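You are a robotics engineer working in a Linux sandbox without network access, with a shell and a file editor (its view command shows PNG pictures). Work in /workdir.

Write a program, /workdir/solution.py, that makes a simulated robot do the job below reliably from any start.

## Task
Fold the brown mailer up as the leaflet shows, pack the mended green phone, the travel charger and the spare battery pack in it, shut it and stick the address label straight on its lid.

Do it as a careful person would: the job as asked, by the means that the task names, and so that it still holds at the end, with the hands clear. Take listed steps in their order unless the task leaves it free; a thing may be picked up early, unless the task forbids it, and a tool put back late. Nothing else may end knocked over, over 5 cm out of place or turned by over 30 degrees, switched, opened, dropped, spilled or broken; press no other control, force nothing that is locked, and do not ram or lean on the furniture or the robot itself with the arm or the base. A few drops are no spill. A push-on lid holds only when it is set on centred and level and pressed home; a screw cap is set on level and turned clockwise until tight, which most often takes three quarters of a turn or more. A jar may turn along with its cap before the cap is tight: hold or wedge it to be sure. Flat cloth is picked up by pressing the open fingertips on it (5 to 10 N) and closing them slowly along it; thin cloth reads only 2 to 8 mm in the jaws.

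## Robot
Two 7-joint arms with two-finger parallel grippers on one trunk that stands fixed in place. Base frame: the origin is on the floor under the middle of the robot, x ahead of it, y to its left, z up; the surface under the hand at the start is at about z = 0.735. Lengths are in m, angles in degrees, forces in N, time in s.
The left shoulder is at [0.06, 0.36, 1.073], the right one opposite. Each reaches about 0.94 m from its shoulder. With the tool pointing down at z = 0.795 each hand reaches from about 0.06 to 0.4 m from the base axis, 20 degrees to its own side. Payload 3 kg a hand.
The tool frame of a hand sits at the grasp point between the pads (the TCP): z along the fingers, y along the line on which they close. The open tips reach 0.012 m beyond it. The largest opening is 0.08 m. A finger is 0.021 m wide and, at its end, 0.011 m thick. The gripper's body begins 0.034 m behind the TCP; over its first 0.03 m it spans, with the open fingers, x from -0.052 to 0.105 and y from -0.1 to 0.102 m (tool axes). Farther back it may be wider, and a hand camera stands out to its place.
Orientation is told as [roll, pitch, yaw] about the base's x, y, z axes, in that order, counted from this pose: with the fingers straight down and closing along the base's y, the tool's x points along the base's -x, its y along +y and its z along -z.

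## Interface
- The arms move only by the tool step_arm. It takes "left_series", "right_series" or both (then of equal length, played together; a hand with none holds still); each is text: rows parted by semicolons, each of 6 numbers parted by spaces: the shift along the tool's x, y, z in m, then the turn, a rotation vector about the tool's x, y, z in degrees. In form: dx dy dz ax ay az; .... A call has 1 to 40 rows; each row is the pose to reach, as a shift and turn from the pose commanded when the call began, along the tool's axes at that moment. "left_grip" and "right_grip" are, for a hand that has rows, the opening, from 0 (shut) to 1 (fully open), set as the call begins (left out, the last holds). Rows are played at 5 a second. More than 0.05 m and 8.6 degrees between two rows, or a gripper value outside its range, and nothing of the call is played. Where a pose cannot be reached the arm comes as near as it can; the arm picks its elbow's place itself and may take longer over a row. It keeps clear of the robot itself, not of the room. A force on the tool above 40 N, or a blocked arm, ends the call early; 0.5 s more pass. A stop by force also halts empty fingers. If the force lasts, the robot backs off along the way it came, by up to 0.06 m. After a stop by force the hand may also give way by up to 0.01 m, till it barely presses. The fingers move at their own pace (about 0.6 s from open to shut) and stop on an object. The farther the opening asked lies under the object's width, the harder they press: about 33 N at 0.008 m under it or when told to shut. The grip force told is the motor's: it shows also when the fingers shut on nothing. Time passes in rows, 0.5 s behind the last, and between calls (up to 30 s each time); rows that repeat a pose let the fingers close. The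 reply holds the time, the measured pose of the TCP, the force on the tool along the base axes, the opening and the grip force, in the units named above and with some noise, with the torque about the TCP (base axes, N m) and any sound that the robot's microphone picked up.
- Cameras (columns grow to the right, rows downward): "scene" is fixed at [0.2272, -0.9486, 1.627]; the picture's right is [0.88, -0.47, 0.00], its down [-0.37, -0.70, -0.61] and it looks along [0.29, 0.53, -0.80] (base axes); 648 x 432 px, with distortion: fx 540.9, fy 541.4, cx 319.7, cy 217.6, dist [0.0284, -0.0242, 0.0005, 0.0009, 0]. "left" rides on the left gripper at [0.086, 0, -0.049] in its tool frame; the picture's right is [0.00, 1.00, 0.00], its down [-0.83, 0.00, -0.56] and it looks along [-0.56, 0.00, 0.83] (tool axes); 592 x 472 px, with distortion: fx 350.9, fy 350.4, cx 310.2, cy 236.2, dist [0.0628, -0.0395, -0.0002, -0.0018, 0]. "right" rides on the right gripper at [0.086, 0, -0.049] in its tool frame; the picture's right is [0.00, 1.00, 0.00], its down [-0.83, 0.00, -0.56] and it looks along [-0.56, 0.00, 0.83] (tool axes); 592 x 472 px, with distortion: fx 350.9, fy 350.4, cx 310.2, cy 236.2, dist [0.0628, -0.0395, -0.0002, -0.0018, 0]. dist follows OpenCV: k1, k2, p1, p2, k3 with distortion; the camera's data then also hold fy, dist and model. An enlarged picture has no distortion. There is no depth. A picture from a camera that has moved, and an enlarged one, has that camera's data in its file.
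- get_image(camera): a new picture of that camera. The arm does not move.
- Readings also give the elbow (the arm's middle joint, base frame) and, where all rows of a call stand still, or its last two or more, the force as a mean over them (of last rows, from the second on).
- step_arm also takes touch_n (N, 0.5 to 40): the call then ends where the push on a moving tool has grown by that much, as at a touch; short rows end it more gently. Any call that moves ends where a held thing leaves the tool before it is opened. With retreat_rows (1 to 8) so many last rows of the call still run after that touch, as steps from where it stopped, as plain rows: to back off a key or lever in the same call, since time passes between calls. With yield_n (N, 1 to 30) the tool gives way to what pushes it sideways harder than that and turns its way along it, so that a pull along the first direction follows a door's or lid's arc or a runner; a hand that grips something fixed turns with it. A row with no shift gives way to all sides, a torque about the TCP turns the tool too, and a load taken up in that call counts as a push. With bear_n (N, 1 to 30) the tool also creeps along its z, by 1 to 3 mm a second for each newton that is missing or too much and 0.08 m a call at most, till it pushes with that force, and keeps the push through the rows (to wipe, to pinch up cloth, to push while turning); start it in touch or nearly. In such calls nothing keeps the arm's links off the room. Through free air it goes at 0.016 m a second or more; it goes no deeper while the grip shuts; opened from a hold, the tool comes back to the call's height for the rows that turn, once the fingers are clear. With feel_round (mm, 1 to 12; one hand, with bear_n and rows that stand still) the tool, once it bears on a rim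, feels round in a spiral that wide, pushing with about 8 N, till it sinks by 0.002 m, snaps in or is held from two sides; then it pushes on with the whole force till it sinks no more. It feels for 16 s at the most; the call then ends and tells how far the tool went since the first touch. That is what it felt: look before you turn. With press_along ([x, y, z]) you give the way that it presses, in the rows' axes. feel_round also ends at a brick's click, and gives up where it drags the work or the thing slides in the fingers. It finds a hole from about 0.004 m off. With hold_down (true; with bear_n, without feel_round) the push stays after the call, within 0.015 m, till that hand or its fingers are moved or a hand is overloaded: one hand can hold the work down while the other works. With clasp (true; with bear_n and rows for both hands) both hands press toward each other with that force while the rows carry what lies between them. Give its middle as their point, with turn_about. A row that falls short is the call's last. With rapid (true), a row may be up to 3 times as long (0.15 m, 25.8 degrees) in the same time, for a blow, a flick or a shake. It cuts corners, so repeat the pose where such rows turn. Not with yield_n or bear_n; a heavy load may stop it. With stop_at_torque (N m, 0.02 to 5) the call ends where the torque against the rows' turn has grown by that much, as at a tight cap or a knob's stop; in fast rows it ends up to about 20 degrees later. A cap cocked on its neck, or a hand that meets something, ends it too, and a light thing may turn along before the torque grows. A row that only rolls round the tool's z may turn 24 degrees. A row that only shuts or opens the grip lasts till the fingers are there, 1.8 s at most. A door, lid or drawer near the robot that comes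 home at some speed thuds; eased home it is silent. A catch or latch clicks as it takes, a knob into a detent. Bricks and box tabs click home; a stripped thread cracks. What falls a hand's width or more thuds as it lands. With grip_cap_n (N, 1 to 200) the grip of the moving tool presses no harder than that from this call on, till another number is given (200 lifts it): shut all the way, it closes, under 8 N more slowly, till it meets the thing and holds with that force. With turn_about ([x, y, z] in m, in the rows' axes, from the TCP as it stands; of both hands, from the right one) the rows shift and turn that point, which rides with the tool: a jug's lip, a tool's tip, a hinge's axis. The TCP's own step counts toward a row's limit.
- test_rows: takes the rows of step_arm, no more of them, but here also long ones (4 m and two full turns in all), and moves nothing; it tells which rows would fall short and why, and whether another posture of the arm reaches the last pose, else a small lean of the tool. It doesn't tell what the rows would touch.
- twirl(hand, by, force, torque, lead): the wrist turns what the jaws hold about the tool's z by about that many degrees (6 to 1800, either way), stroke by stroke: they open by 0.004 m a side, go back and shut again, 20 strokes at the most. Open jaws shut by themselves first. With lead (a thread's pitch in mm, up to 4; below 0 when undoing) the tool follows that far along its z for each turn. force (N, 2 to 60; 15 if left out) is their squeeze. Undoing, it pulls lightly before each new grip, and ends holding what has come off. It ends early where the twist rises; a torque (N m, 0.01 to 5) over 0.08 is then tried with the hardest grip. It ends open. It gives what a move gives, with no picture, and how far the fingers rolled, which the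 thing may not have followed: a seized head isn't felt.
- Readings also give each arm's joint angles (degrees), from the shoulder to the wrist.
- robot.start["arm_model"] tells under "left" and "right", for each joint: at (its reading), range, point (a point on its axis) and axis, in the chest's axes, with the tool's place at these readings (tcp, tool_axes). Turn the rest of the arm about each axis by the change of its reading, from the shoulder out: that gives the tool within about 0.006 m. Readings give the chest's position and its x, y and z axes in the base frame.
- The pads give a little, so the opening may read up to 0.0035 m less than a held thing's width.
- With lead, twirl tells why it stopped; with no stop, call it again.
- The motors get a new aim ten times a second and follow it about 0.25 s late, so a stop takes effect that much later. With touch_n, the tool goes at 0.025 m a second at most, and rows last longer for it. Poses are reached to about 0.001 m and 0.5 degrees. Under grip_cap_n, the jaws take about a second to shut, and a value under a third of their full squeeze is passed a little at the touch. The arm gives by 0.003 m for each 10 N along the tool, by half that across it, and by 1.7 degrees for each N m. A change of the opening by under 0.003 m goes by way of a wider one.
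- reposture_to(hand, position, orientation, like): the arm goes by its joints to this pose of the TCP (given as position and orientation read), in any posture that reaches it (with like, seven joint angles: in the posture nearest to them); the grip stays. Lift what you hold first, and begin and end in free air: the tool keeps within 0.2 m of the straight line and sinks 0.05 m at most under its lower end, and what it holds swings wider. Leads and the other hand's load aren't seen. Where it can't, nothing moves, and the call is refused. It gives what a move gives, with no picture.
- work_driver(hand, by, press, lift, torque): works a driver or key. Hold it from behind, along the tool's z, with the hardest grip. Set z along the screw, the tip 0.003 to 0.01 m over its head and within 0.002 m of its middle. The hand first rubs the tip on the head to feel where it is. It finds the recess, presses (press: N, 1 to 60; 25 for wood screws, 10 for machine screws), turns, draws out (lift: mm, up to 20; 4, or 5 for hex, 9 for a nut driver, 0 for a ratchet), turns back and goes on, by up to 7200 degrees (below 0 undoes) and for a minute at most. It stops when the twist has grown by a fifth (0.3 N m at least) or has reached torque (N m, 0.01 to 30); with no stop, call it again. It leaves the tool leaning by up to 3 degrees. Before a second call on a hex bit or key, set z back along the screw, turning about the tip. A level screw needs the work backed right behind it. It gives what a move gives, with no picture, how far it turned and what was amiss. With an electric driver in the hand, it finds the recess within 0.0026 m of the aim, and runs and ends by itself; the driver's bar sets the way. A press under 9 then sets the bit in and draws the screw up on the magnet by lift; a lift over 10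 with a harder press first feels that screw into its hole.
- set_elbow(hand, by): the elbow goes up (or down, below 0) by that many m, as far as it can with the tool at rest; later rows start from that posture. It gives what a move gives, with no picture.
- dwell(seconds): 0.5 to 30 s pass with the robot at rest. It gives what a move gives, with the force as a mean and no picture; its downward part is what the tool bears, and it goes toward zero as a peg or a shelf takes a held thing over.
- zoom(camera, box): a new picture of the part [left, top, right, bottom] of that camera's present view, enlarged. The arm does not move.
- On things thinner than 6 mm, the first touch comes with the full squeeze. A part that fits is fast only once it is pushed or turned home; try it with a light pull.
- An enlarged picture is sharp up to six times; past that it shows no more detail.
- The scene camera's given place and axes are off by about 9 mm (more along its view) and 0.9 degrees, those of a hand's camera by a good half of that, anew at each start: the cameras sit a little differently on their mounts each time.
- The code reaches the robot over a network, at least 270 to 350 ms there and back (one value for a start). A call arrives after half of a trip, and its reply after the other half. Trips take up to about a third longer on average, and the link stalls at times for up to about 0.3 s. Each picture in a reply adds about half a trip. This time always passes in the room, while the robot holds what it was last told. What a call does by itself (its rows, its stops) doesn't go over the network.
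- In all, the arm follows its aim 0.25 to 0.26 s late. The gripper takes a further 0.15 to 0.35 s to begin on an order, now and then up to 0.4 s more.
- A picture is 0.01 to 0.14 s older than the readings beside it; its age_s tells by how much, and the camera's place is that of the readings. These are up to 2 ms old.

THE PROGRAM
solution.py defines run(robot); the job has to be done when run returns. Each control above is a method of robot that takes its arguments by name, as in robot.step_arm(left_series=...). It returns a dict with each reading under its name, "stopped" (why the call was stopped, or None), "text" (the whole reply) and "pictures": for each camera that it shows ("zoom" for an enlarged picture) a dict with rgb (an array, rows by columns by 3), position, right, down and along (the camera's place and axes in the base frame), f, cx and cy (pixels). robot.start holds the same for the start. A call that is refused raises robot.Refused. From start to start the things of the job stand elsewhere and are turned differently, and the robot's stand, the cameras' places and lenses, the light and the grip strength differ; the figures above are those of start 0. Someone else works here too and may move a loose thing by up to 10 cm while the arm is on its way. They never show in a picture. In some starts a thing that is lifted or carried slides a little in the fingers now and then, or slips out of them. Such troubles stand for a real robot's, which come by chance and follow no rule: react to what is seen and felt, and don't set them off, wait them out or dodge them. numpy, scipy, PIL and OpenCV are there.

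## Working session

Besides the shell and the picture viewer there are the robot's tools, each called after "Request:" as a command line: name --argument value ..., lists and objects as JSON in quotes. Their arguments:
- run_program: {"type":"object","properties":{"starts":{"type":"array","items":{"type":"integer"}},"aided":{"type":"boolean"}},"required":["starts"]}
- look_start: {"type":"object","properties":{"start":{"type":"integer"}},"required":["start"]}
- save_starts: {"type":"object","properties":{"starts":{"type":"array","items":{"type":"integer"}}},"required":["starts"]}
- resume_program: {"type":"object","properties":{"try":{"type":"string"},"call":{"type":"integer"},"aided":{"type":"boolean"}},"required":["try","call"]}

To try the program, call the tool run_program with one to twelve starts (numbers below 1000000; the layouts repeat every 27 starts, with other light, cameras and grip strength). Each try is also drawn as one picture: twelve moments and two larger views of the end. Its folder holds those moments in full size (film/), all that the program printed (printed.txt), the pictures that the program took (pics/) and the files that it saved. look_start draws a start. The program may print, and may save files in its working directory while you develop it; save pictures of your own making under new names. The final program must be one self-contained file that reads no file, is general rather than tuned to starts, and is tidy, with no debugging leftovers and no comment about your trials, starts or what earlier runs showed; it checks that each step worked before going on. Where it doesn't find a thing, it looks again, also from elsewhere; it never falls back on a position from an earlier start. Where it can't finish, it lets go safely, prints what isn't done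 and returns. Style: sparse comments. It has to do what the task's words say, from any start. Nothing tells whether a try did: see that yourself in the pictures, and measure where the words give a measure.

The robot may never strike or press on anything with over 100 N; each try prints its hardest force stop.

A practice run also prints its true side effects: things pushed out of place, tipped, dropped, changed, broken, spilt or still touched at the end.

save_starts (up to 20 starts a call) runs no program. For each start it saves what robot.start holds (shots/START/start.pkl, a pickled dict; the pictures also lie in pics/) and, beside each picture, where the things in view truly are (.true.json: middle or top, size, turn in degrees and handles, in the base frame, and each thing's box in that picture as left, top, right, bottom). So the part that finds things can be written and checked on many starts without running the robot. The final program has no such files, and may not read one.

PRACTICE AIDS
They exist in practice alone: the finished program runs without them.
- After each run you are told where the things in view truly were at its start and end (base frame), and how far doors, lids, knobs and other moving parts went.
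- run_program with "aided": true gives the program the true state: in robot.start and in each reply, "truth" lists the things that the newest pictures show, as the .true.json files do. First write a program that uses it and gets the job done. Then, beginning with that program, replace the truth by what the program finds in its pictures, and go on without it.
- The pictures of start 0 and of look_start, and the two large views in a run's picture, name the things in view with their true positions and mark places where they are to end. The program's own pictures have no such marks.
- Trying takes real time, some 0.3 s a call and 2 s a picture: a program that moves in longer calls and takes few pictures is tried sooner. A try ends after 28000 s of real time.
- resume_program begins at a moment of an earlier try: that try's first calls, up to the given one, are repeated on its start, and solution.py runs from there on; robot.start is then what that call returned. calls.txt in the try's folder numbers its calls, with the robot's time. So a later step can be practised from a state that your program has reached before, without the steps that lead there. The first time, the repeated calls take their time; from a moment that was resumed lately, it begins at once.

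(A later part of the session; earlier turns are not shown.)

```bash
cd /workdir; ls; wc -l dev/*.py; cat mk.sh; cat dev/core.py
```

```text
__pycache__
data
dev
dry.py
l.sh
l2.sh
m.py
mk.sh
pics
runs
shots
solution.py
start0
tmp
   49 dev/arm.py
    1 dev/armdata.py
  167 dev/core.py
    1 dev/e0.py
   33 dev/e1.py
   22 dev/e10.py
   33 dev/e11.py
   15 dev/e12.py
   30 dev/e13.py
   48 dev/e14.py
   20 dev/e15.py
   49 dev/e16.py
   28 dev/e17.py
   29 dev/e18.py
   50 dev/e19.py
   27 dev/e2.py
    6 dev/e20.py
   24 dev/e21.py
   27 dev/e22.py
   44 dev/e23.py
   11 dev/e24.py
   32 dev/e25.py
   42 dev/e3.py
   15 dev/e4.py
   44 dev/e5.py
   40 dev/e6.py
   42 dev/e7.py
   33 dev/e8.py
   33 dev/e9.py
  115 dev/eyes.py
  315 dev/fold.py
   91 dev/kin.py
  108 dev/lib.py
   43 dev/model.py
 1667 total
#!/bin/bash
# mk.sh eNN [dry-start] [FROM]
cd /workdir; (echo "FROM=${3:-0}"; cat dev/core.py dev/arm.py dev/armdata.py dev/model.py dev/eyes.py dev/fold.py dev/$1.py) > solution.py
if [ -n "$2" ]; then python3 dry.py $2 || echo 'def run(robot): pass' > solution.py; fi
import numpy as np, cv2, time, pickle
from scipy.spatial.transform import Rotation as Rot
np.set_printoptions(precision=1,suppress=True,linewidth=200)
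_log=None
def print(*a):
    global _log
    if _log is None: _log=open('log.txt','w')
    _log.write(' '.join(str(x) for x in a)+'\n'); _log.flush()
def short(k): return ''.join(w[0] for w in k.replace('brown mailer ','').split()).upper()
R0=np.diag([-1.,1.,-1.])
X,Y,UP=np.eye(3)
TABLE,CARD=735.,738.5
def vec(*p): return np.array(p,float)
HANDS=('left','right')
OTHER=dict(left='right',right='left')
class Trouble(Exception): pass
def sin(a): return np.sin(np.radians(a))
def cos(a): return np.cos(np.radians(a))
def norm(v): return float(np.linalg.norm(v))
def rpy2R(o): return Rot.from_euler('xyz',o,degrees=True).as_matrix()@R0
def R2rpy(R): return Rot.from_matrix(R@R0.T).as_euler('xyz',degrees=True)
def unit(v):
    v=np.array(v,float); return v/norm(v)
def rot(axis,deg): return Rot.from_rotvec(unit(axis)*deg,degrees=True).as_matrix()
def Rz(d): return rot(UP,d)
def rotvec(R): return Rot.from_matrix(R).as_rotvec(degrees=True)
def frame(z,x=None,y=None):
    z=unit(z)
    if x is not None:
        x=np.array(x,float); x=unit(x-z*(x@z)); return np.c_[x,np.cross(z,x),z]
    y=np.array(y,float); y=unit(y-z*(y@z)); return np.c_[np.cross(y,z),y,z]
def interp(a,b,step=40,ang=8):
    rv=rotvec(a[1].T@b[1])
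    n=int(max(1,np.ceil(norm(b[0]-a[0])/step),np.ceil(norm(rv)/ang)))
    return [(a[0]+(b[0]-a[0])*k/n,a[1]@Rot.from_rotvec(rv*k/n,degrees=True).as_matrix()) for k in range(1,n+1)]
class Bot:
    """All lengths in mm."""
    def __init__(s,robot):
        s.r=robot; s.last=robot.start; s.ref=(np.zeros(3),np.eye(3)); s.truth={}; s.sounds=''; s.stale=set()
        s.cmd={h:s.pose(h) for h in HANDS}
        s.chain={h:Chain((robot.start.get('arm_model') or ARM)[h],np.array(robot.start['chest position'])) for h in HANDS}
    def posture(s,h,path,other=None):
        """Joint angles at the first pose from which the arm follows the path with the most room."""
        ch=s.chain[h]; found=[]; now=s.joints(h)
        if other is None: other=s.chain[OTHER[h]].balls(s.joints(OTHER[h]))
        fine=[w for a,b in zip(path,path[1:]) for w in interp(a,b,60,15)]
        for q7 in (-45,-150,60):
            q0=np.array([42,12,0,110,0,58,q7] if h=='left' else [-10,10,0,120,0,50,q7],float)
            for w in interp(ch.fk(q0)[:2],path[0],80,25): q0,e=ch.ik(*w,q0,n=5,out=20)
            for out in (20,0,40):
                q=ch.ik(*path[0],ch.ik(*path[0],q0,n=15,out=out)[0])[0]
                if any(norm(q-f[1])<8 for f in found): continue
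                score=99; r=q
                for w in [path[0]]+fine:
                    r,e=ch.ik(*w,r,n=10)
                    room=np.minimum(r-ch.lim[:,0],ch.lim[:,1]-r).min()
                    score=min(score,min(room,20)-10*max(0,e-.5),gap(ch.balls(r),other)-35)
                found.append((score-.004*np.abs(q-now).sum(),q))
        return sorted(found,key=lambda f:-f[0])
    def fly(s,h,path):
        p,R=path[0]; found=[f for f in s.posture(h,path) if f[0]>-25]
        if not found: raise Trouble('out of reach')
        for score,q in found[:3]:
            try: s.last=s.r.reposture_to(hand=h,position=[float(v)/1000 for v in p],orientation=[float(v) for v in R2rpy(R)],like=[float(v) for v in q])
            except s.r.Refused as e: print('   refused',q,e); continue
            s.cmd[h]=(np.array(p,float),R); s.stale.discard(h); s.log(h,s.cmd[h]); print('   q %.0f'%score,q,s.joints(h))
            return
        s.go(h,p,R)
    def pose(s,h): return np.array(s.last[h+'_position'])*1000,rpy2R(s.last[h+'_orientation'])
    def force(s,h): return np.array(s.last.get(h+'_mean force',s.last[h+'_force']))
    def width(s,h): return s.last[h+'_gripper_width']*1000
    def joints(s,h): return np.array(s.last[h+'_joint angles'])
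    def heard(s,what): return what in s.sounds
    def sync(s,h): s.cmd[h]=s.pose(h)
    def rows(s,h,poses):
        p0,Ra=s.cmd[h]
        return ';'.join(' '.join('%.5f'%v for v in np.r_[Ra.T@(p-p0)/1000,rotvec(Ra.T@R)]) for p,R in poses)
    def log(s,h,goal):
        p,R=s.pose(h); c,M=s.ref
        ex=' | '.join(l for l in s.last['text'].split('\n') if not l.startswith(('time','left_','right_','chest','left joints','right joints','stops so','right joints','left joints')))
        print('#%d t=%.0f'%(s.r._n,s.last['time']),h[0],M.T@(p-c),'err',M.T@(p-goal[0]),'%.1f'%norm(rotvec(R.T@goal[1])),'F',M.T@s.force(h),'w %.1f'%s.width(h),'g %.0f'%gap(*[s.chain[k].balls(s.joints(k)) for k in HANDS]),
              ('touch'+' click'*('click' in ex)) if 'as much as was asked' in ex else ex[:200])
    def play(s,paths,grip={},soft=False,loose=False,**kw):
        for attempt in range(12*loose):
            (h,v),=paths.items(); s.play(paths,grip,True,**kw)
            if 'held thing left' not in(s.last['stopped'] or ''):
                if s.last['stopped'] and not soft: raise Trouble(s.last['stopped'])
                return s.last
            p=s.pose(h)[0]; i=int(np.argmin([norm(w[0]-p) for w in v]))
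            paths={h:interp(s.cmd[h],v[i])+v[i+1:]}
            if grip.get(h) is None or abs(grip[h]-s.width(h))<3.5: grip={}
        n=max(len(v) for v in paths.values())
        paths={h:v+[v[-1]]*(n-len(v)) for h,v in paths.items()}
        for i in range(0,n,40):
            a={h+'_series':s.rows(h,v[i:i+40]) for h,v in paths.items()}
            if i==0: a.update({h+'_grip':min(1,g/80) for h,g in grip.items() if g is not None})
            old=dict(s.cmd)
            s.last=s.r.step_arm(**a,**kw); s.sounds+=' '.join(l for l in s.last['text'].split('\n') if 'heard' in l)
            for h,v in paths.items():
                goal=s.cmd[h]=v[i:i+40][-1]; p=s.pose(h)[0]
                s.log(h,goal)
                if s.last['stopped']:
                    line=[old[h]]+v[i:i+40]
                    fine=[q for u,w in zip(line,line[1:]) for q in interp(u,w,.1,.2)]+[old[h]]
                    s.cmd[h]=min(fine,key=lambda q:norm(q[0]-p))
                    if 'as much as was asked' not in s.last['text']: s.sync(h); s.stale.add(h)
                elif h in s.stale and norm(s.force(h))<2 and norm(goal[0]-old[h][0])>30: s.sync(h); s.stale.discard(h)
                elif 'bear_n' in kw:
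                    d=old[h][1]@np.array(kw.get('press_along',[0,0,1.]))
                    s.cmd[h]=(goal[0]+d*(d@(p-goal[0])),goal[1])
            if 'out of reach' in s.last['text']:
                for h in paths: s.sync(h)
                print([s.joints(h) for h in HANDS])
                if not soft: raise Trouble('out of reach')
            if s.last['stopped']:
                if not soft and 'as much as was asked' not in s.last['text']: raise Trouble(s.last['stopped'])
                break
        return s.last
    def via(s,h,poses,grip=None,step=40,ang=8,hold=0,**kw):
        path=[];cur=s.cmd[h]
        for q in poses:
            q=(np.array(q[0],float),q[1]); path+=interp(cur,q,step,ang); cur=q
        return s.play({h:path+[path[-1]]*hold},{h:grip},**kw)
    def go(s,h,p,R=None,**kw): return s.via(h,[(p,s.cmd[h][1] if R is None else R)],**kw)
    def shift(s,h,d,**kw): return s.go(h,s.cmd[h][0]+d,**kw)
    def exact(s,h,p,R=None,tol=.6,n=2,**kw):
        R=s.cmd[h][1] if R is None else R
        s.go(h,p,R,hold=1,**kw)
        for i in range(n):
            if norm(s.pose(h)[0]-p)<tol: break
            s.sync(h); s.go(h,p,R,hold=1)
        s.sync(h)
    def touch(s,h,d,force=2,step=1):
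        return bool(s.shift(h,d,touch_n=force,step=step,soft=True)['stopped'])
    def pic(s,cam,box=None,show=True):
        r=s.r.get_image(camera=cam) if box is None else s.r.zoom(camera=cam,box=[float(v) for v in box])
        if 'truth' in r:
            s.truth={t['name']:t for t in r['truth']}
            if show: print('  pic #%d'%s.r._n,cam,' '.join('%s=%.0f'%(short(k),t['now']) for k,t in sorted(s.truth.items()) if 'now' in t),[(t['centre'],t['yaw'],t['tilt']) for k,t in s.truth.items() if k=='brown mailer'])
        return list(r['pictures'].values())[0]
def project(pic,P):
    R=np.array([pic['right'],pic['down'],pic['along']]);q=(np.array(P)-np.array(pic['position'])*1000)@R.T
    z=np.maximum(q[...,2],1);x=q[...,0]/z;y=q[...,1]/z
    if pic.get('dist') is not None:
        k1,k2,p1,p2,k3=pic['dist'];r2=np.minimum(x*x+y*y,1.6);g=1+k1*r2+k2*r2**2+k3*r2**3
        x,y=x*g+2*p1*x*y+p2*(r2+2*x*x),y*g+p1*(r2+2*y*y)+2*p2*x*y
    return np.stack([pic['f']*x+pic['cx'],pic.get('fy',pic['f'])*y+pic['cy']],-1)
def zoom_at(b,cam,ref,P,half):
    u,v=project(ref,P); H,W=ref['rgb'].shape[:2]; hh=half*H/W
    u=np.clip(u,half,W-half); v=np.clip(v,hh,H-hh)
    return b.pic(cam,[u-half,v-hh,u+half,v+hh])
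def blank_pose(truth):
    piv={'back wall':(0,51.3),'front wall':(0,-51.3)}
    T={t['name']:t for t in truth}; m=T['brown mailer']
    flat=all(abs(t.get('now',0))<2 for t in truth)
    if flat: piv.update({'lid':(0,112.2),'tuck flap':(0,212.2)})
    for n,g in(('left',-1),('right',1)):
        piv.update({n+' outer wall':(g*93.3,0)})
        if flat: piv.update({n+' back ear':(g*90,82.7),n+' front ear':(g*90,-82.7),n+' inner wall':(g*161.1,0),n+' wall top':(g*154.4,0),n+' lid wing':(g*82,160.7)})
    A=[(0,0)];B=[m['centre'][:2]]
    for k,v in piv.items():
        if 'brown mailer '+k in T: A.append(v);B.append(T['brown mailer '+k]['pivot'][:2])
    A=np.array(A);B=np.array(B)*1000
    a=(A-A.mean(0))@[1,1j];bb=(B-B.mean(0))@[1,1j]
    yaw=np.degrees(np.angle((bb*a.conj()).sum())) if len(A)>3 else m['yaw']
    M=Rz(yaw); c=B.mean(0)-M[:2,:2]@A.mean(0)
    return np.r_[c,738.5],M
```

```bash
cd /workdir; cat dev/arm.py dev/model.py dev/eyes.py; head -c 600 dev/armdata.py
```

```text
def skew(a): return np.array([[0,-a[2],a[1]],[a[2],0,-a[0]],[-a[1],a[0],0]])
HAND_BALLS=np.array([(0,y,-52,19) for y in np.linspace(-84,84,9)]+[(0,y*.93,-78,26 if abs(y)>50 else 32) for y in np.linspace(-84,84,9)]
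    +[(0,0,-115,46),(0,0,-140,46),(0,0,-170,46),(0,-62,-120,28),(0,62,-120,28),(92,0,-58,22),(68,0,-75,12),(48,0,-90,12),(-40,0,-52,22),(-40,0,-66,22)])
class Chain:
    def __init__(s,model,chest):
        s.at=np.array(model['at']);s.lim=np.array(model['range'])
        s.pt=(np.array(model['point'])+chest)*1000;s.ax=np.array([unit(a) for a in model['axis']])
        s.p=(np.array(model['tcp'])+chest)*1000;s.R=np.array(model['tool_axes']).T
        s.K=[skew(a) for a in s.ax];s.KK=[k@k for k in s.K]
    def fk(s,q):
        R=np.eye(3);t=np.zeros(3);P=np.empty((7,3));A=np.empty((7,3))
        for i,d in enumerate(np.radians(q-s.at)):
            P[i]=R@s.pt[i]+t;A[i]=R@s.ax[i]
            R=R@(np.eye(3)+np.sin(d)*s.K[i]+(1-np.cos(d))*s.KK[i]);t=P[i]-R@s.pt[i]
        return R@s.p+t,R@s.R,P,A
    def ik(s,p,R,q,n=40,out=None):
        q=np.array(q,float);lo=s.lim[:,0]+2;hi=s.lim[:,1]-2
        for i in range(n):
            pp,RR,P,A=s.fk(q)
            e=np.r_[p-pp,300*np.radians(rotvec(R@RR.T))]
            J=np.vstack([np.cross(A,pp-P).T,300*A.T])
            if out is not None:
                side=unit(np.cross(UP,P[4]-P[0]))*np.sign(P[0,1])
                e=np.r_[e,.3*(sin(out)*norm(np.cross(unit(P[4]-P[0]),P[3]-P[0]))-side@(P[3]-P[0]))]
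                J=np.vstack([J,.3*np.r_[np.cross(A[:3],P[3]-P[:3])@side,0,0,0,0]])
            if norm(e)<.2: break
            d=J.T@np.linalg.solve(J@J.T+100*np.eye(len(e)),e)
            stuck=((q<=lo)&(d<0))|((q>=hi)&(d>0))
            if stuck.any():
                J[:,stuck]=0;d=J.T@np.linalg.solve(J@J.T+100*np.eye(len(e)),e)
            d=np.degrees(d);d*=min(1,15/np.abs(d).max())
            q=np.clip(q+d,lo,hi)
        return q,norm(e[:6])
    def balls(s,q):
        p,R,P,A=s.fk(q)
        w=P[5];z=R[:,2];k=p-z*207
        ex=[(w,55),(k,50),(k-z*35,50),((w+k)/2,50)]
        up=-A[4] if A[4]@(w-P[3])>0 else A[4]
        side=-A[5]*np.sign(P[0,1])
        ex+=[(w+side*75,55),(w+side*82+up*70,42),(w+side*68+up*140,42),(w-side*15,52)]
        ex+=[(w+up*d,60) for d in(200,260,320)]+[(P[3]+A[3]*d,62) for d in(-60,0,60)]
        return np.vstack([np.c_[p+HAND_BALLS[:,:3]@R.T,HAND_BALLS[:,3]],[np.r_[a,r] for a,r in ex]])
def gap(a,b): return (np.linalg.norm(a[:,None,:3]-b[None,:,:3],axis=2)-a[:,None,3]-b[None,:,3]).min()
def shadow(chain,q,width):
    """Balls that cover all that an arm can hide from a camera."""
    p,R,P,A=chain.fk(q)
    fingers=np.array([(0,g*(width/2+y),z,r) for g in(-1,1) for y,z,r in((6,4,11),(9,-8,13),(16,-22,15),(20,-34,16))])
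    upper=[np.r_[P[1]+(P[3]-P[1])*k,75] for k in(0,.25,.5,.75)]+[np.r_[P[1]-UP*d,85] for d in(100,200,300)]
    return np.vstack([chain.balls(q),np.c_[p+fingers[:,:3]@R.T,fingers[:,3]],upper])
def _panels():
    P={'B':(None,None,None,[(-93.2,-51.3),(93.2,-51.3),(93.2,51.3),(-93.2,51.3)])}
    P['FW']=('B',(0,-51.3),(-1,0),[(-89.8,-51.3),(-89.8,-111.7),(-10.5,-111.7),(-8,-104.5),(0,-101.2),(8,-104.5),(10.5,-111.7),(89.8,-111.7),(89.8,-51.3)])
    P['BW']=('B',(0,51.3),(1,0),[(89.8,51.3),(89.8,112.2),(-89.8,112.2),(-89.8,51.3)])
    P['L']=('BW',(0,112.2),(1,0),[(82.4,112.2),(82.4,212.2),(-82.4,212.2),(-82.4,112.2)])
    P['TF']=('L',(0,212.2),(1,0),[(77.2,212.2),(77.2,245),(75,254),(69,262),(62,265.6),(54,267),(-54,267),(-62,265.6),(-69,262),(-75,254),(-77.2,245),(-77.2,212.2)])
    for n,g in(('L',-1),('R',1)):
        m=lambda pts:[(g*x,y) for x,y in pts]
        ear=[(90,55),(133,55),(136.8,58.5),(136.8,94.7),(111.5,108.7),(90,109.8)]
        P[n+'FE']=('FW',(g*90,0),(0,-g),m([(x,-y) for x,y in ear]))
        P[n+'BE']=('BW',(g*90,0),(0,-g),m(ear))
        P[n+'OW']=('B',(g*93.2,0),(0,-g),m([(93.2,-51.3),(99,-52.8),(154.4,-52.8),(154.4,52.8),(99,52.8),(93.2,51.3)]))
        P[n+'WT']=(n+'OW',(g*154.4,0),(0,-g),m([(154.4,-48.7),(161.1,-48.7),(161.1,48.7),(154.4,48.7)]))
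        P[n+'IW']=(n+'WT',(g*161.1,0),(0,-g),m([(161.1,-48.7),(219.4,-45.6),(219.4,45.6),(161.1,48.7)]))
        P[n+'LW']=('L',(g*82,0),(0,-g),m([(82,115),(91,117),(103,123),(115,133.5),(125,145),(133.7,156.7),(133.7,186.7),(82,204.4)]))
    return P
PANELS=_panels()
def panel_frames(ang):
    F={}
    for k,(par,piv,ax,pts) in PANELS.items():
        if par is None: F[k]=(np.eye(3),np.zeros(3));continue
        R,t=F[par];Q=rot([*ax,0],ang.get(k,0));p=np.array([*piv,0.])
        F[k]=(R@Q,t+R@(p-Q@p))
    return F
def panel_cloud(ang,step=4):
    out={}
    for k,(R,t) in panel_frames(ang).items():
        pts=np.array(PANELS[k][3],np.float32);lo=pts.min(0);hi=pts.max(0)
        G=[(x,y) for x in np.arange(lo[0],hi[0],step) for y in np.arange(lo[1],hi[1],step) if cv2.pointPolygonTest(pts,(float(x),float(y)),False)>0]
        for a,b in zip(pts,np.roll(pts,1,0)): G+=list(np.linspace(a,b,int(np.linalg.norm(a-b)/step*2)+2))
        G=np.array(G);out[k]=np.c_[G,np.zeros(len(G))]@R.T+t
    return out
def box_dist(q,lo,hi):
    d=np.maximum(np.array(lo)-q,q-np.array(hi));return np.linalg.norm(np.maximum(d,0),axis=1)+np.minimum(d.max(1),0)
def hand_dist(p,R,w,pts):
    """mm, same frame; distances to fingers, body, camera"""
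    q=(pts-p)@R;f=np.c_[q[:,0],np.abs(q[:,1])-w/2,q[:,2]]
    fin=np.minimum(box_dist(f,(-10.5,0,-8),(10.5,11.5,12)),box_dist(f-np.c_[0*f[:,0],np.clip((-8-f[:,2])*.55,0,15),0*f[:,0]],(-10.5,0,-34),(10.5,11.5,-8)))
    body=np.minimum(box_dist(q,(-21,-102,-60),(21,102,-34)),box_dist(q,(-32,-102,-100),(32,102,-55)))
    body=np.minimum(body,box_dist(q,(-46,-90,-200),(46,46,-100)))
    body=np.minimum(body,box_dist(q,(-52,-18,-77),(-20,18,-40)))
    cam=np.minimum(box_dist((q-[93,0,-59])@rot([0,1,0],-34),(-13,-13,-13),(13,13,13)),box_dist((q-[55,0,-85])@rot([0,1,0],-34),(-40,-7,-5),(40,7,5)))
    return fin.min(),body.min(),cam.min()
def chart():
    """Which panel lies at each millimetre of the flat blank, and points along every panel's rim."""
    owner=np.full((600,600),-1,np.int16); rim=[]
    for i,(_,_,_,outline) in enumerate(PANELS.values()):
        pts=np.array(outline); cv2.fillPoly(owner,[np.int32((pts+300)*16)],i,shift=4)
        turn=np.sign(cv2.contourArea(np.float32(pts),True))
        for a,b in zip(pts,np.roll(pts,-1,0)):
            n=int(norm(b-a)/6+.3); d=unit(b-a)
            rim+=[(i,*(a+(b-a)*(k+.5)/n),d[1]*turn,-d[0]*turn) for k in range(n)]
    return owner,np.array(rim)
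OWNER,RIM=chart()
class Shot:
    """A picture without distortion, with the balls that stand for the arms in front of it."""
    def __init__(s,camera,pic,balls):
        s.camera=camera; s.C=np.array(pic['position'])*1000; s.R=np.array([pic['right'],pic['down'],pic['along']])
        s.K=np.array([[pic['f'],0,pic['cx']],[0,pic.get('fy') or pic['f'],pic['cy']],[0,0,1]])
        rgb=np.float32(pic['rgb'])/255; s.size=rgb.shape[1::-1]
        if pic.get('dist') is not None:
            rgb=cv2.remap(rgb,*cv2.initUndistortRectifyMap(s.K,np.array(pic['dist'],float),None,s.K,s.size,cv2.CV_32FC1),cv2.INTER_LINEAR,borderMode=cv2.BORDER_REPLICATE)
        s.rgb=cv2.GaussianBlur(rgb,(0,0),.7); s.balls=balls[np.linalg.norm(balls[:,:3]-s.C,axis=1)>balls[:,3]+45]
    def pose(s,state):
        fix=np.array([state.get((s.camera,i),0.) for i in range(6)])
        return s.C+fix[3:]@s.R,Rot.from_rotvec(fix[:3],degrees=True).as_matrix()@s.R
    def project(s,P,state):
        C,R=s.pose(state); q=(P-C)@(s.K@R).T
        return q[...,:2]/np.maximum(q[...,2:],1)
    def inside(s,uv,margin=6): return ((uv>margin)&(uv<np.array(s.size)-margin)).all(-1)
    def sees(s,P,state):
        C=s.pose(state)[0]; ray=P-C; far=np.linalg.norm(ray,axis=-1,keepdims=True); to=s.balls[:,:3]-C
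        t=np.clip(ray/far@to.T,0,far)
        return s.inside(s.project(P,state))&((to**2).sum(1)-2*t*(ray/far@to.T)+t*t>(s.balls[:,3]+4)**2).all(-1)
    def sample(s,uv): return cv2.remap(s.rgb,np.float32(uv),None,cv2.INTER_LINEAR,borderMode=cv2.BORDER_REPLICATE)
    def top_view(s,G,state):
        """The colours at a grid of points, and which of these are in sight."""
        seen=cv2.resize(np.uint8(s.sees(G[::3,::3],state)),G.shape[1::-1],interpolation=cv2.INTER_NEAREST)
        return s.sample(s.project(G,state)),seen>0
def grid(centre,half,step):
    a,b=[np.arange(-v,v+step/2,step) for v in half]
    return np.stack(np.broadcast_arrays(centre[0]+a[:,None],centre[1]+b,float(centre[2])),-1)
def warmth(rgb):
    """1 on card and wood, -1 on the mat, about 0 on what is grey."""
    r,g,b=np.moveaxis(rgb,-1,0)
    return np.clip((r-(g+b)/2)/(r+g+b+.05)/.11,-1,1)
def placed(state):
    M=Rz(state['yaw']); c=vec(state['x'],state['y'],CARD+state.get('z',0))
    F=panel_frames(state).values()
    return M@np.array([R for R,t in F]),np.array([t for R,t in F])@M.T+c
def first_hit(C,P,Rs,ts):
    """The panel that each ray from C through P meets first, and where (1 is at P)."""
    o=np.einsum('kji,kj->ki',Rs,C-ts)[:,None]; d=(P-C)@Rs
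    t=-(o[...,2]-1.5*np.sign(o[...,2]))/np.where(np.abs(d[...,2])<1e-6,1e-6,d[...,2])
    ij=np.clip(o[...,:2]+t[...,None]*d[...,:2]+300.5,0,599).astype(int)
    t=np.where((OWNER[ij[...,1],ij[...,0]]==np.arange(len(Rs))[:,None])&(t>0),t,9)
    return np.where(t.min(0)<9,t.argmin(0),-1),t.min(0)
class Edges:
    """The mailer's edges as a picture should show them."""
    def __init__(s,shot,state,skip=()):
        Rs,ts=placed(state); C=shot.pose(state)[0]; k=RIM[:,0].astype(int); R=Rs[k]; s.shot=shot
        out=(R[:,:,:2]@RIM[:,3:,None])[...,0]; face=R[:,:,2]; along=np.cross(face,out)
        P=(R[:,:,:2]@RIM[:,1:3,None])[...,0]+ts[k]; ray=(P-C)/np.linalg.norm(P-C,axis=1,keepdims=True)
        n=np.cross(along,ray); length=np.linalg.norm(n,axis=1); n*=(np.sign((n*out).sum(1))/(length+1e-9))[:,None]
        side=1.5*np.sign((n*face).sum(1)); P=P+face*side[:,None]; far=np.linalg.norm(P-C,axis=1)
        front=first_hit(C,P-n,Rs,ts); behind,t=first_hit(C,P+n*3.5,Rs,ts); depth=(t-1)*far
        keep=(length>.3)&((front[0]==k)|((front[1]-1)*far>-5))&(depth>7)&shot.sees(P,state)&~np.isin(k,skip)
        s.k=k[keep]; s.local=np.c_[RIM[:,1:3],side][keep]; s.P=P[keep]; s.n=n[keep]; s.free=behind[keep]<0
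        s.uv=shot.project(s.P,state); s.step=shot.project(s.P+s.n,state)-s.uv
    def shifts(s,state,frames):
        """How many millimetres each edge point lies farther out in another state."""
        P=(frames[0][s.k]@s.local[...,None])[...,0]+frames[1][s.k]
        return ((s.shot.project(P,state)-s.uv)*s.step).sum(1)/(s.step**2).sum(1)
    def evidence(s,t):
        """How much like the card's edge the picture looks at the offsets t."""
        if not len(s.k): return np.zeros((0,len(t)))
        pixel=1/np.linalg.norm(s.step,axis=1); w=np.maximum(pixel,.6)[:,None]
        a,b=[s.shot.sample(s.uv[:,None]+s.step[:,None]*(t+d)[...,None]) for d in(-w,w)]
        e=np.linalg.norm(a-b,axis=2)/(np.linalg.norm(a+b,axis=2)/2+.15)
        return e/(e+.12)+.25*np.where(s.free[:,None],warmth(a)-warmth(b),0)*np.minimum(1,e*4)
def refine(shots,state,loose,reach=(8,4,2,1),skip=()):
    """Fits the values named in loose (each with its spread) to the edges in the pictures."""
    start=dict(state); state=dict(state); keys=list(loose); spread=np.array([loose[k] for k in keys],float)
    for sigma in reach:
        t=np.linspace(-2.5,2.5,41)*sigma; J=[]; found=[]; weight=[]
        tries=[{**state,k:state.get(k,0)+.05} for k in keys]; tries=[(v,placed(v)) for v in tries]
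        for shot in shots:
            E=Edges(shot,state,skip); e=E.evidence(t); best=(e*np.exp(-t**2/sigma**2/8)).argmax(1)
            w=np.maximum(e-e[np.arange(len(e)),best,None]*.7,0)*(np.abs(t-t[best,None])<max(1.5,sigma/3))+1e-9
            found.append(w@t/w.sum(1)); weight.append(np.maximum(e[np.arange(len(e)),best]-.2,0)**2)
            J.append(np.array([E.shifts(*v)/.05 for v in tries]).T)
        J,found,weight=np.vstack(J),np.hstack(found),np.hstack(weight)
        off=np.array([state.get(k,0)-start.get(k,0) for k in keys]); d=off*0
        for scale in(3,2,1,.6,.5):
            w=weight/(1+((found-J@d)/scale/sigma)**2)**2/sigma
            d=np.linalg.solve(J.T@(J*w[:,None])+np.diag(spread**-2),J.T@(w*found)-off/spread**2)
        state.update({k:state.get(k,0)+v for k,v in zip(keys,d)})
    return state
def support(shots,state,panels=None,skip=()):
    """The share of the edges in sight that the pictures bear out, and their number."""
    good=[]
    for shot in shots:
        E=Edges(shot,state,skip); e=E.evidence(np.linspace(-1.5,1.5,5))
        good+=list(e.max(1)[np.isin(E.k,panels) if panels else slice(None)]>.42)
    return (float(np.mean(good)) if good else 0.),len(good)
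def search(shots,state,reach,turn,step=8):
    """Tries the mailer's outline all over a square and a range of turns."""
    shifts=np.float32(grid((0,0,0),(reach,reach),step).reshape(-1,1,3)); best=[]
    warm=[cv2.GaussianBlur(warmth(shot.rgb),(0,0),2*shot.K[0,0]/norm(shot.C-vec(state['x'],state['y'],CARD))) for shot in shots]
    for yaw in state['yaw']+np.arange(-turn,turn+1,4):
        guess={**state,'yaw':yaw}; score=np.zeros(len(shifts))
        for shot,image in zip(shots,warm):
            E=Edges(shot,guess); P,n=E.P[E.free][::2],E.n[E.free][::2]
            if not len(P): continue
            a,b=[np.float32(shot.project(shifts+P+n*d,state)) for d in(-step*.8,step*.8)]
            score+=((cv2.remap(image,a,None,cv2.INTER_LINEAR)-cv2.remap(image,b,None,cv2.INTER_LINEAR))*shot.inside(a)*shot.inside(b)).sum(1)
        dx,dy,_=shifts[score.argmax(),0]; best.append((score.max(),{**guess,'x':state['x']+dx,'y':state['y']+dy}))
    return max(best,key=lambda v:v[0])[1]
ARM={'left': {'at': [30.74, 29.12, 3.68, 84.32, -1.95, 66.62, 34.76], 'range': [[-164.0, 164.0], [-99.0, 99.0], [-164.0, 164.0], [6.0, 174.0], [-164.0, 164.0], [-33.0, 179.0], [-209.0, 119.0]], 'point': [[0.06, 0.36, 0.0], [0.06, 0.36, 0.0], [0.1922, 0.2814, 0.2761], [0.2513, 0.2401, 0.236], [0.5694, 0.0229, 0.1593], [0.5694, 0.0229, 0.1593], [0.6418, -0.0272, 0.0523]], 'axis': [[0.0, 0.0, -1.0], [0.5112, 0.8595, 0.0], [-0.4183, 0.2488, -0.8736], [0.5583, 0.829, -0.0312], [-0.7543, 0.523, 0.3968], [0.5698, 0.8218, 0.0], [0.0, 0.0, 1.0]], 'slides': [False, False, False, False, False, False, Fal
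```

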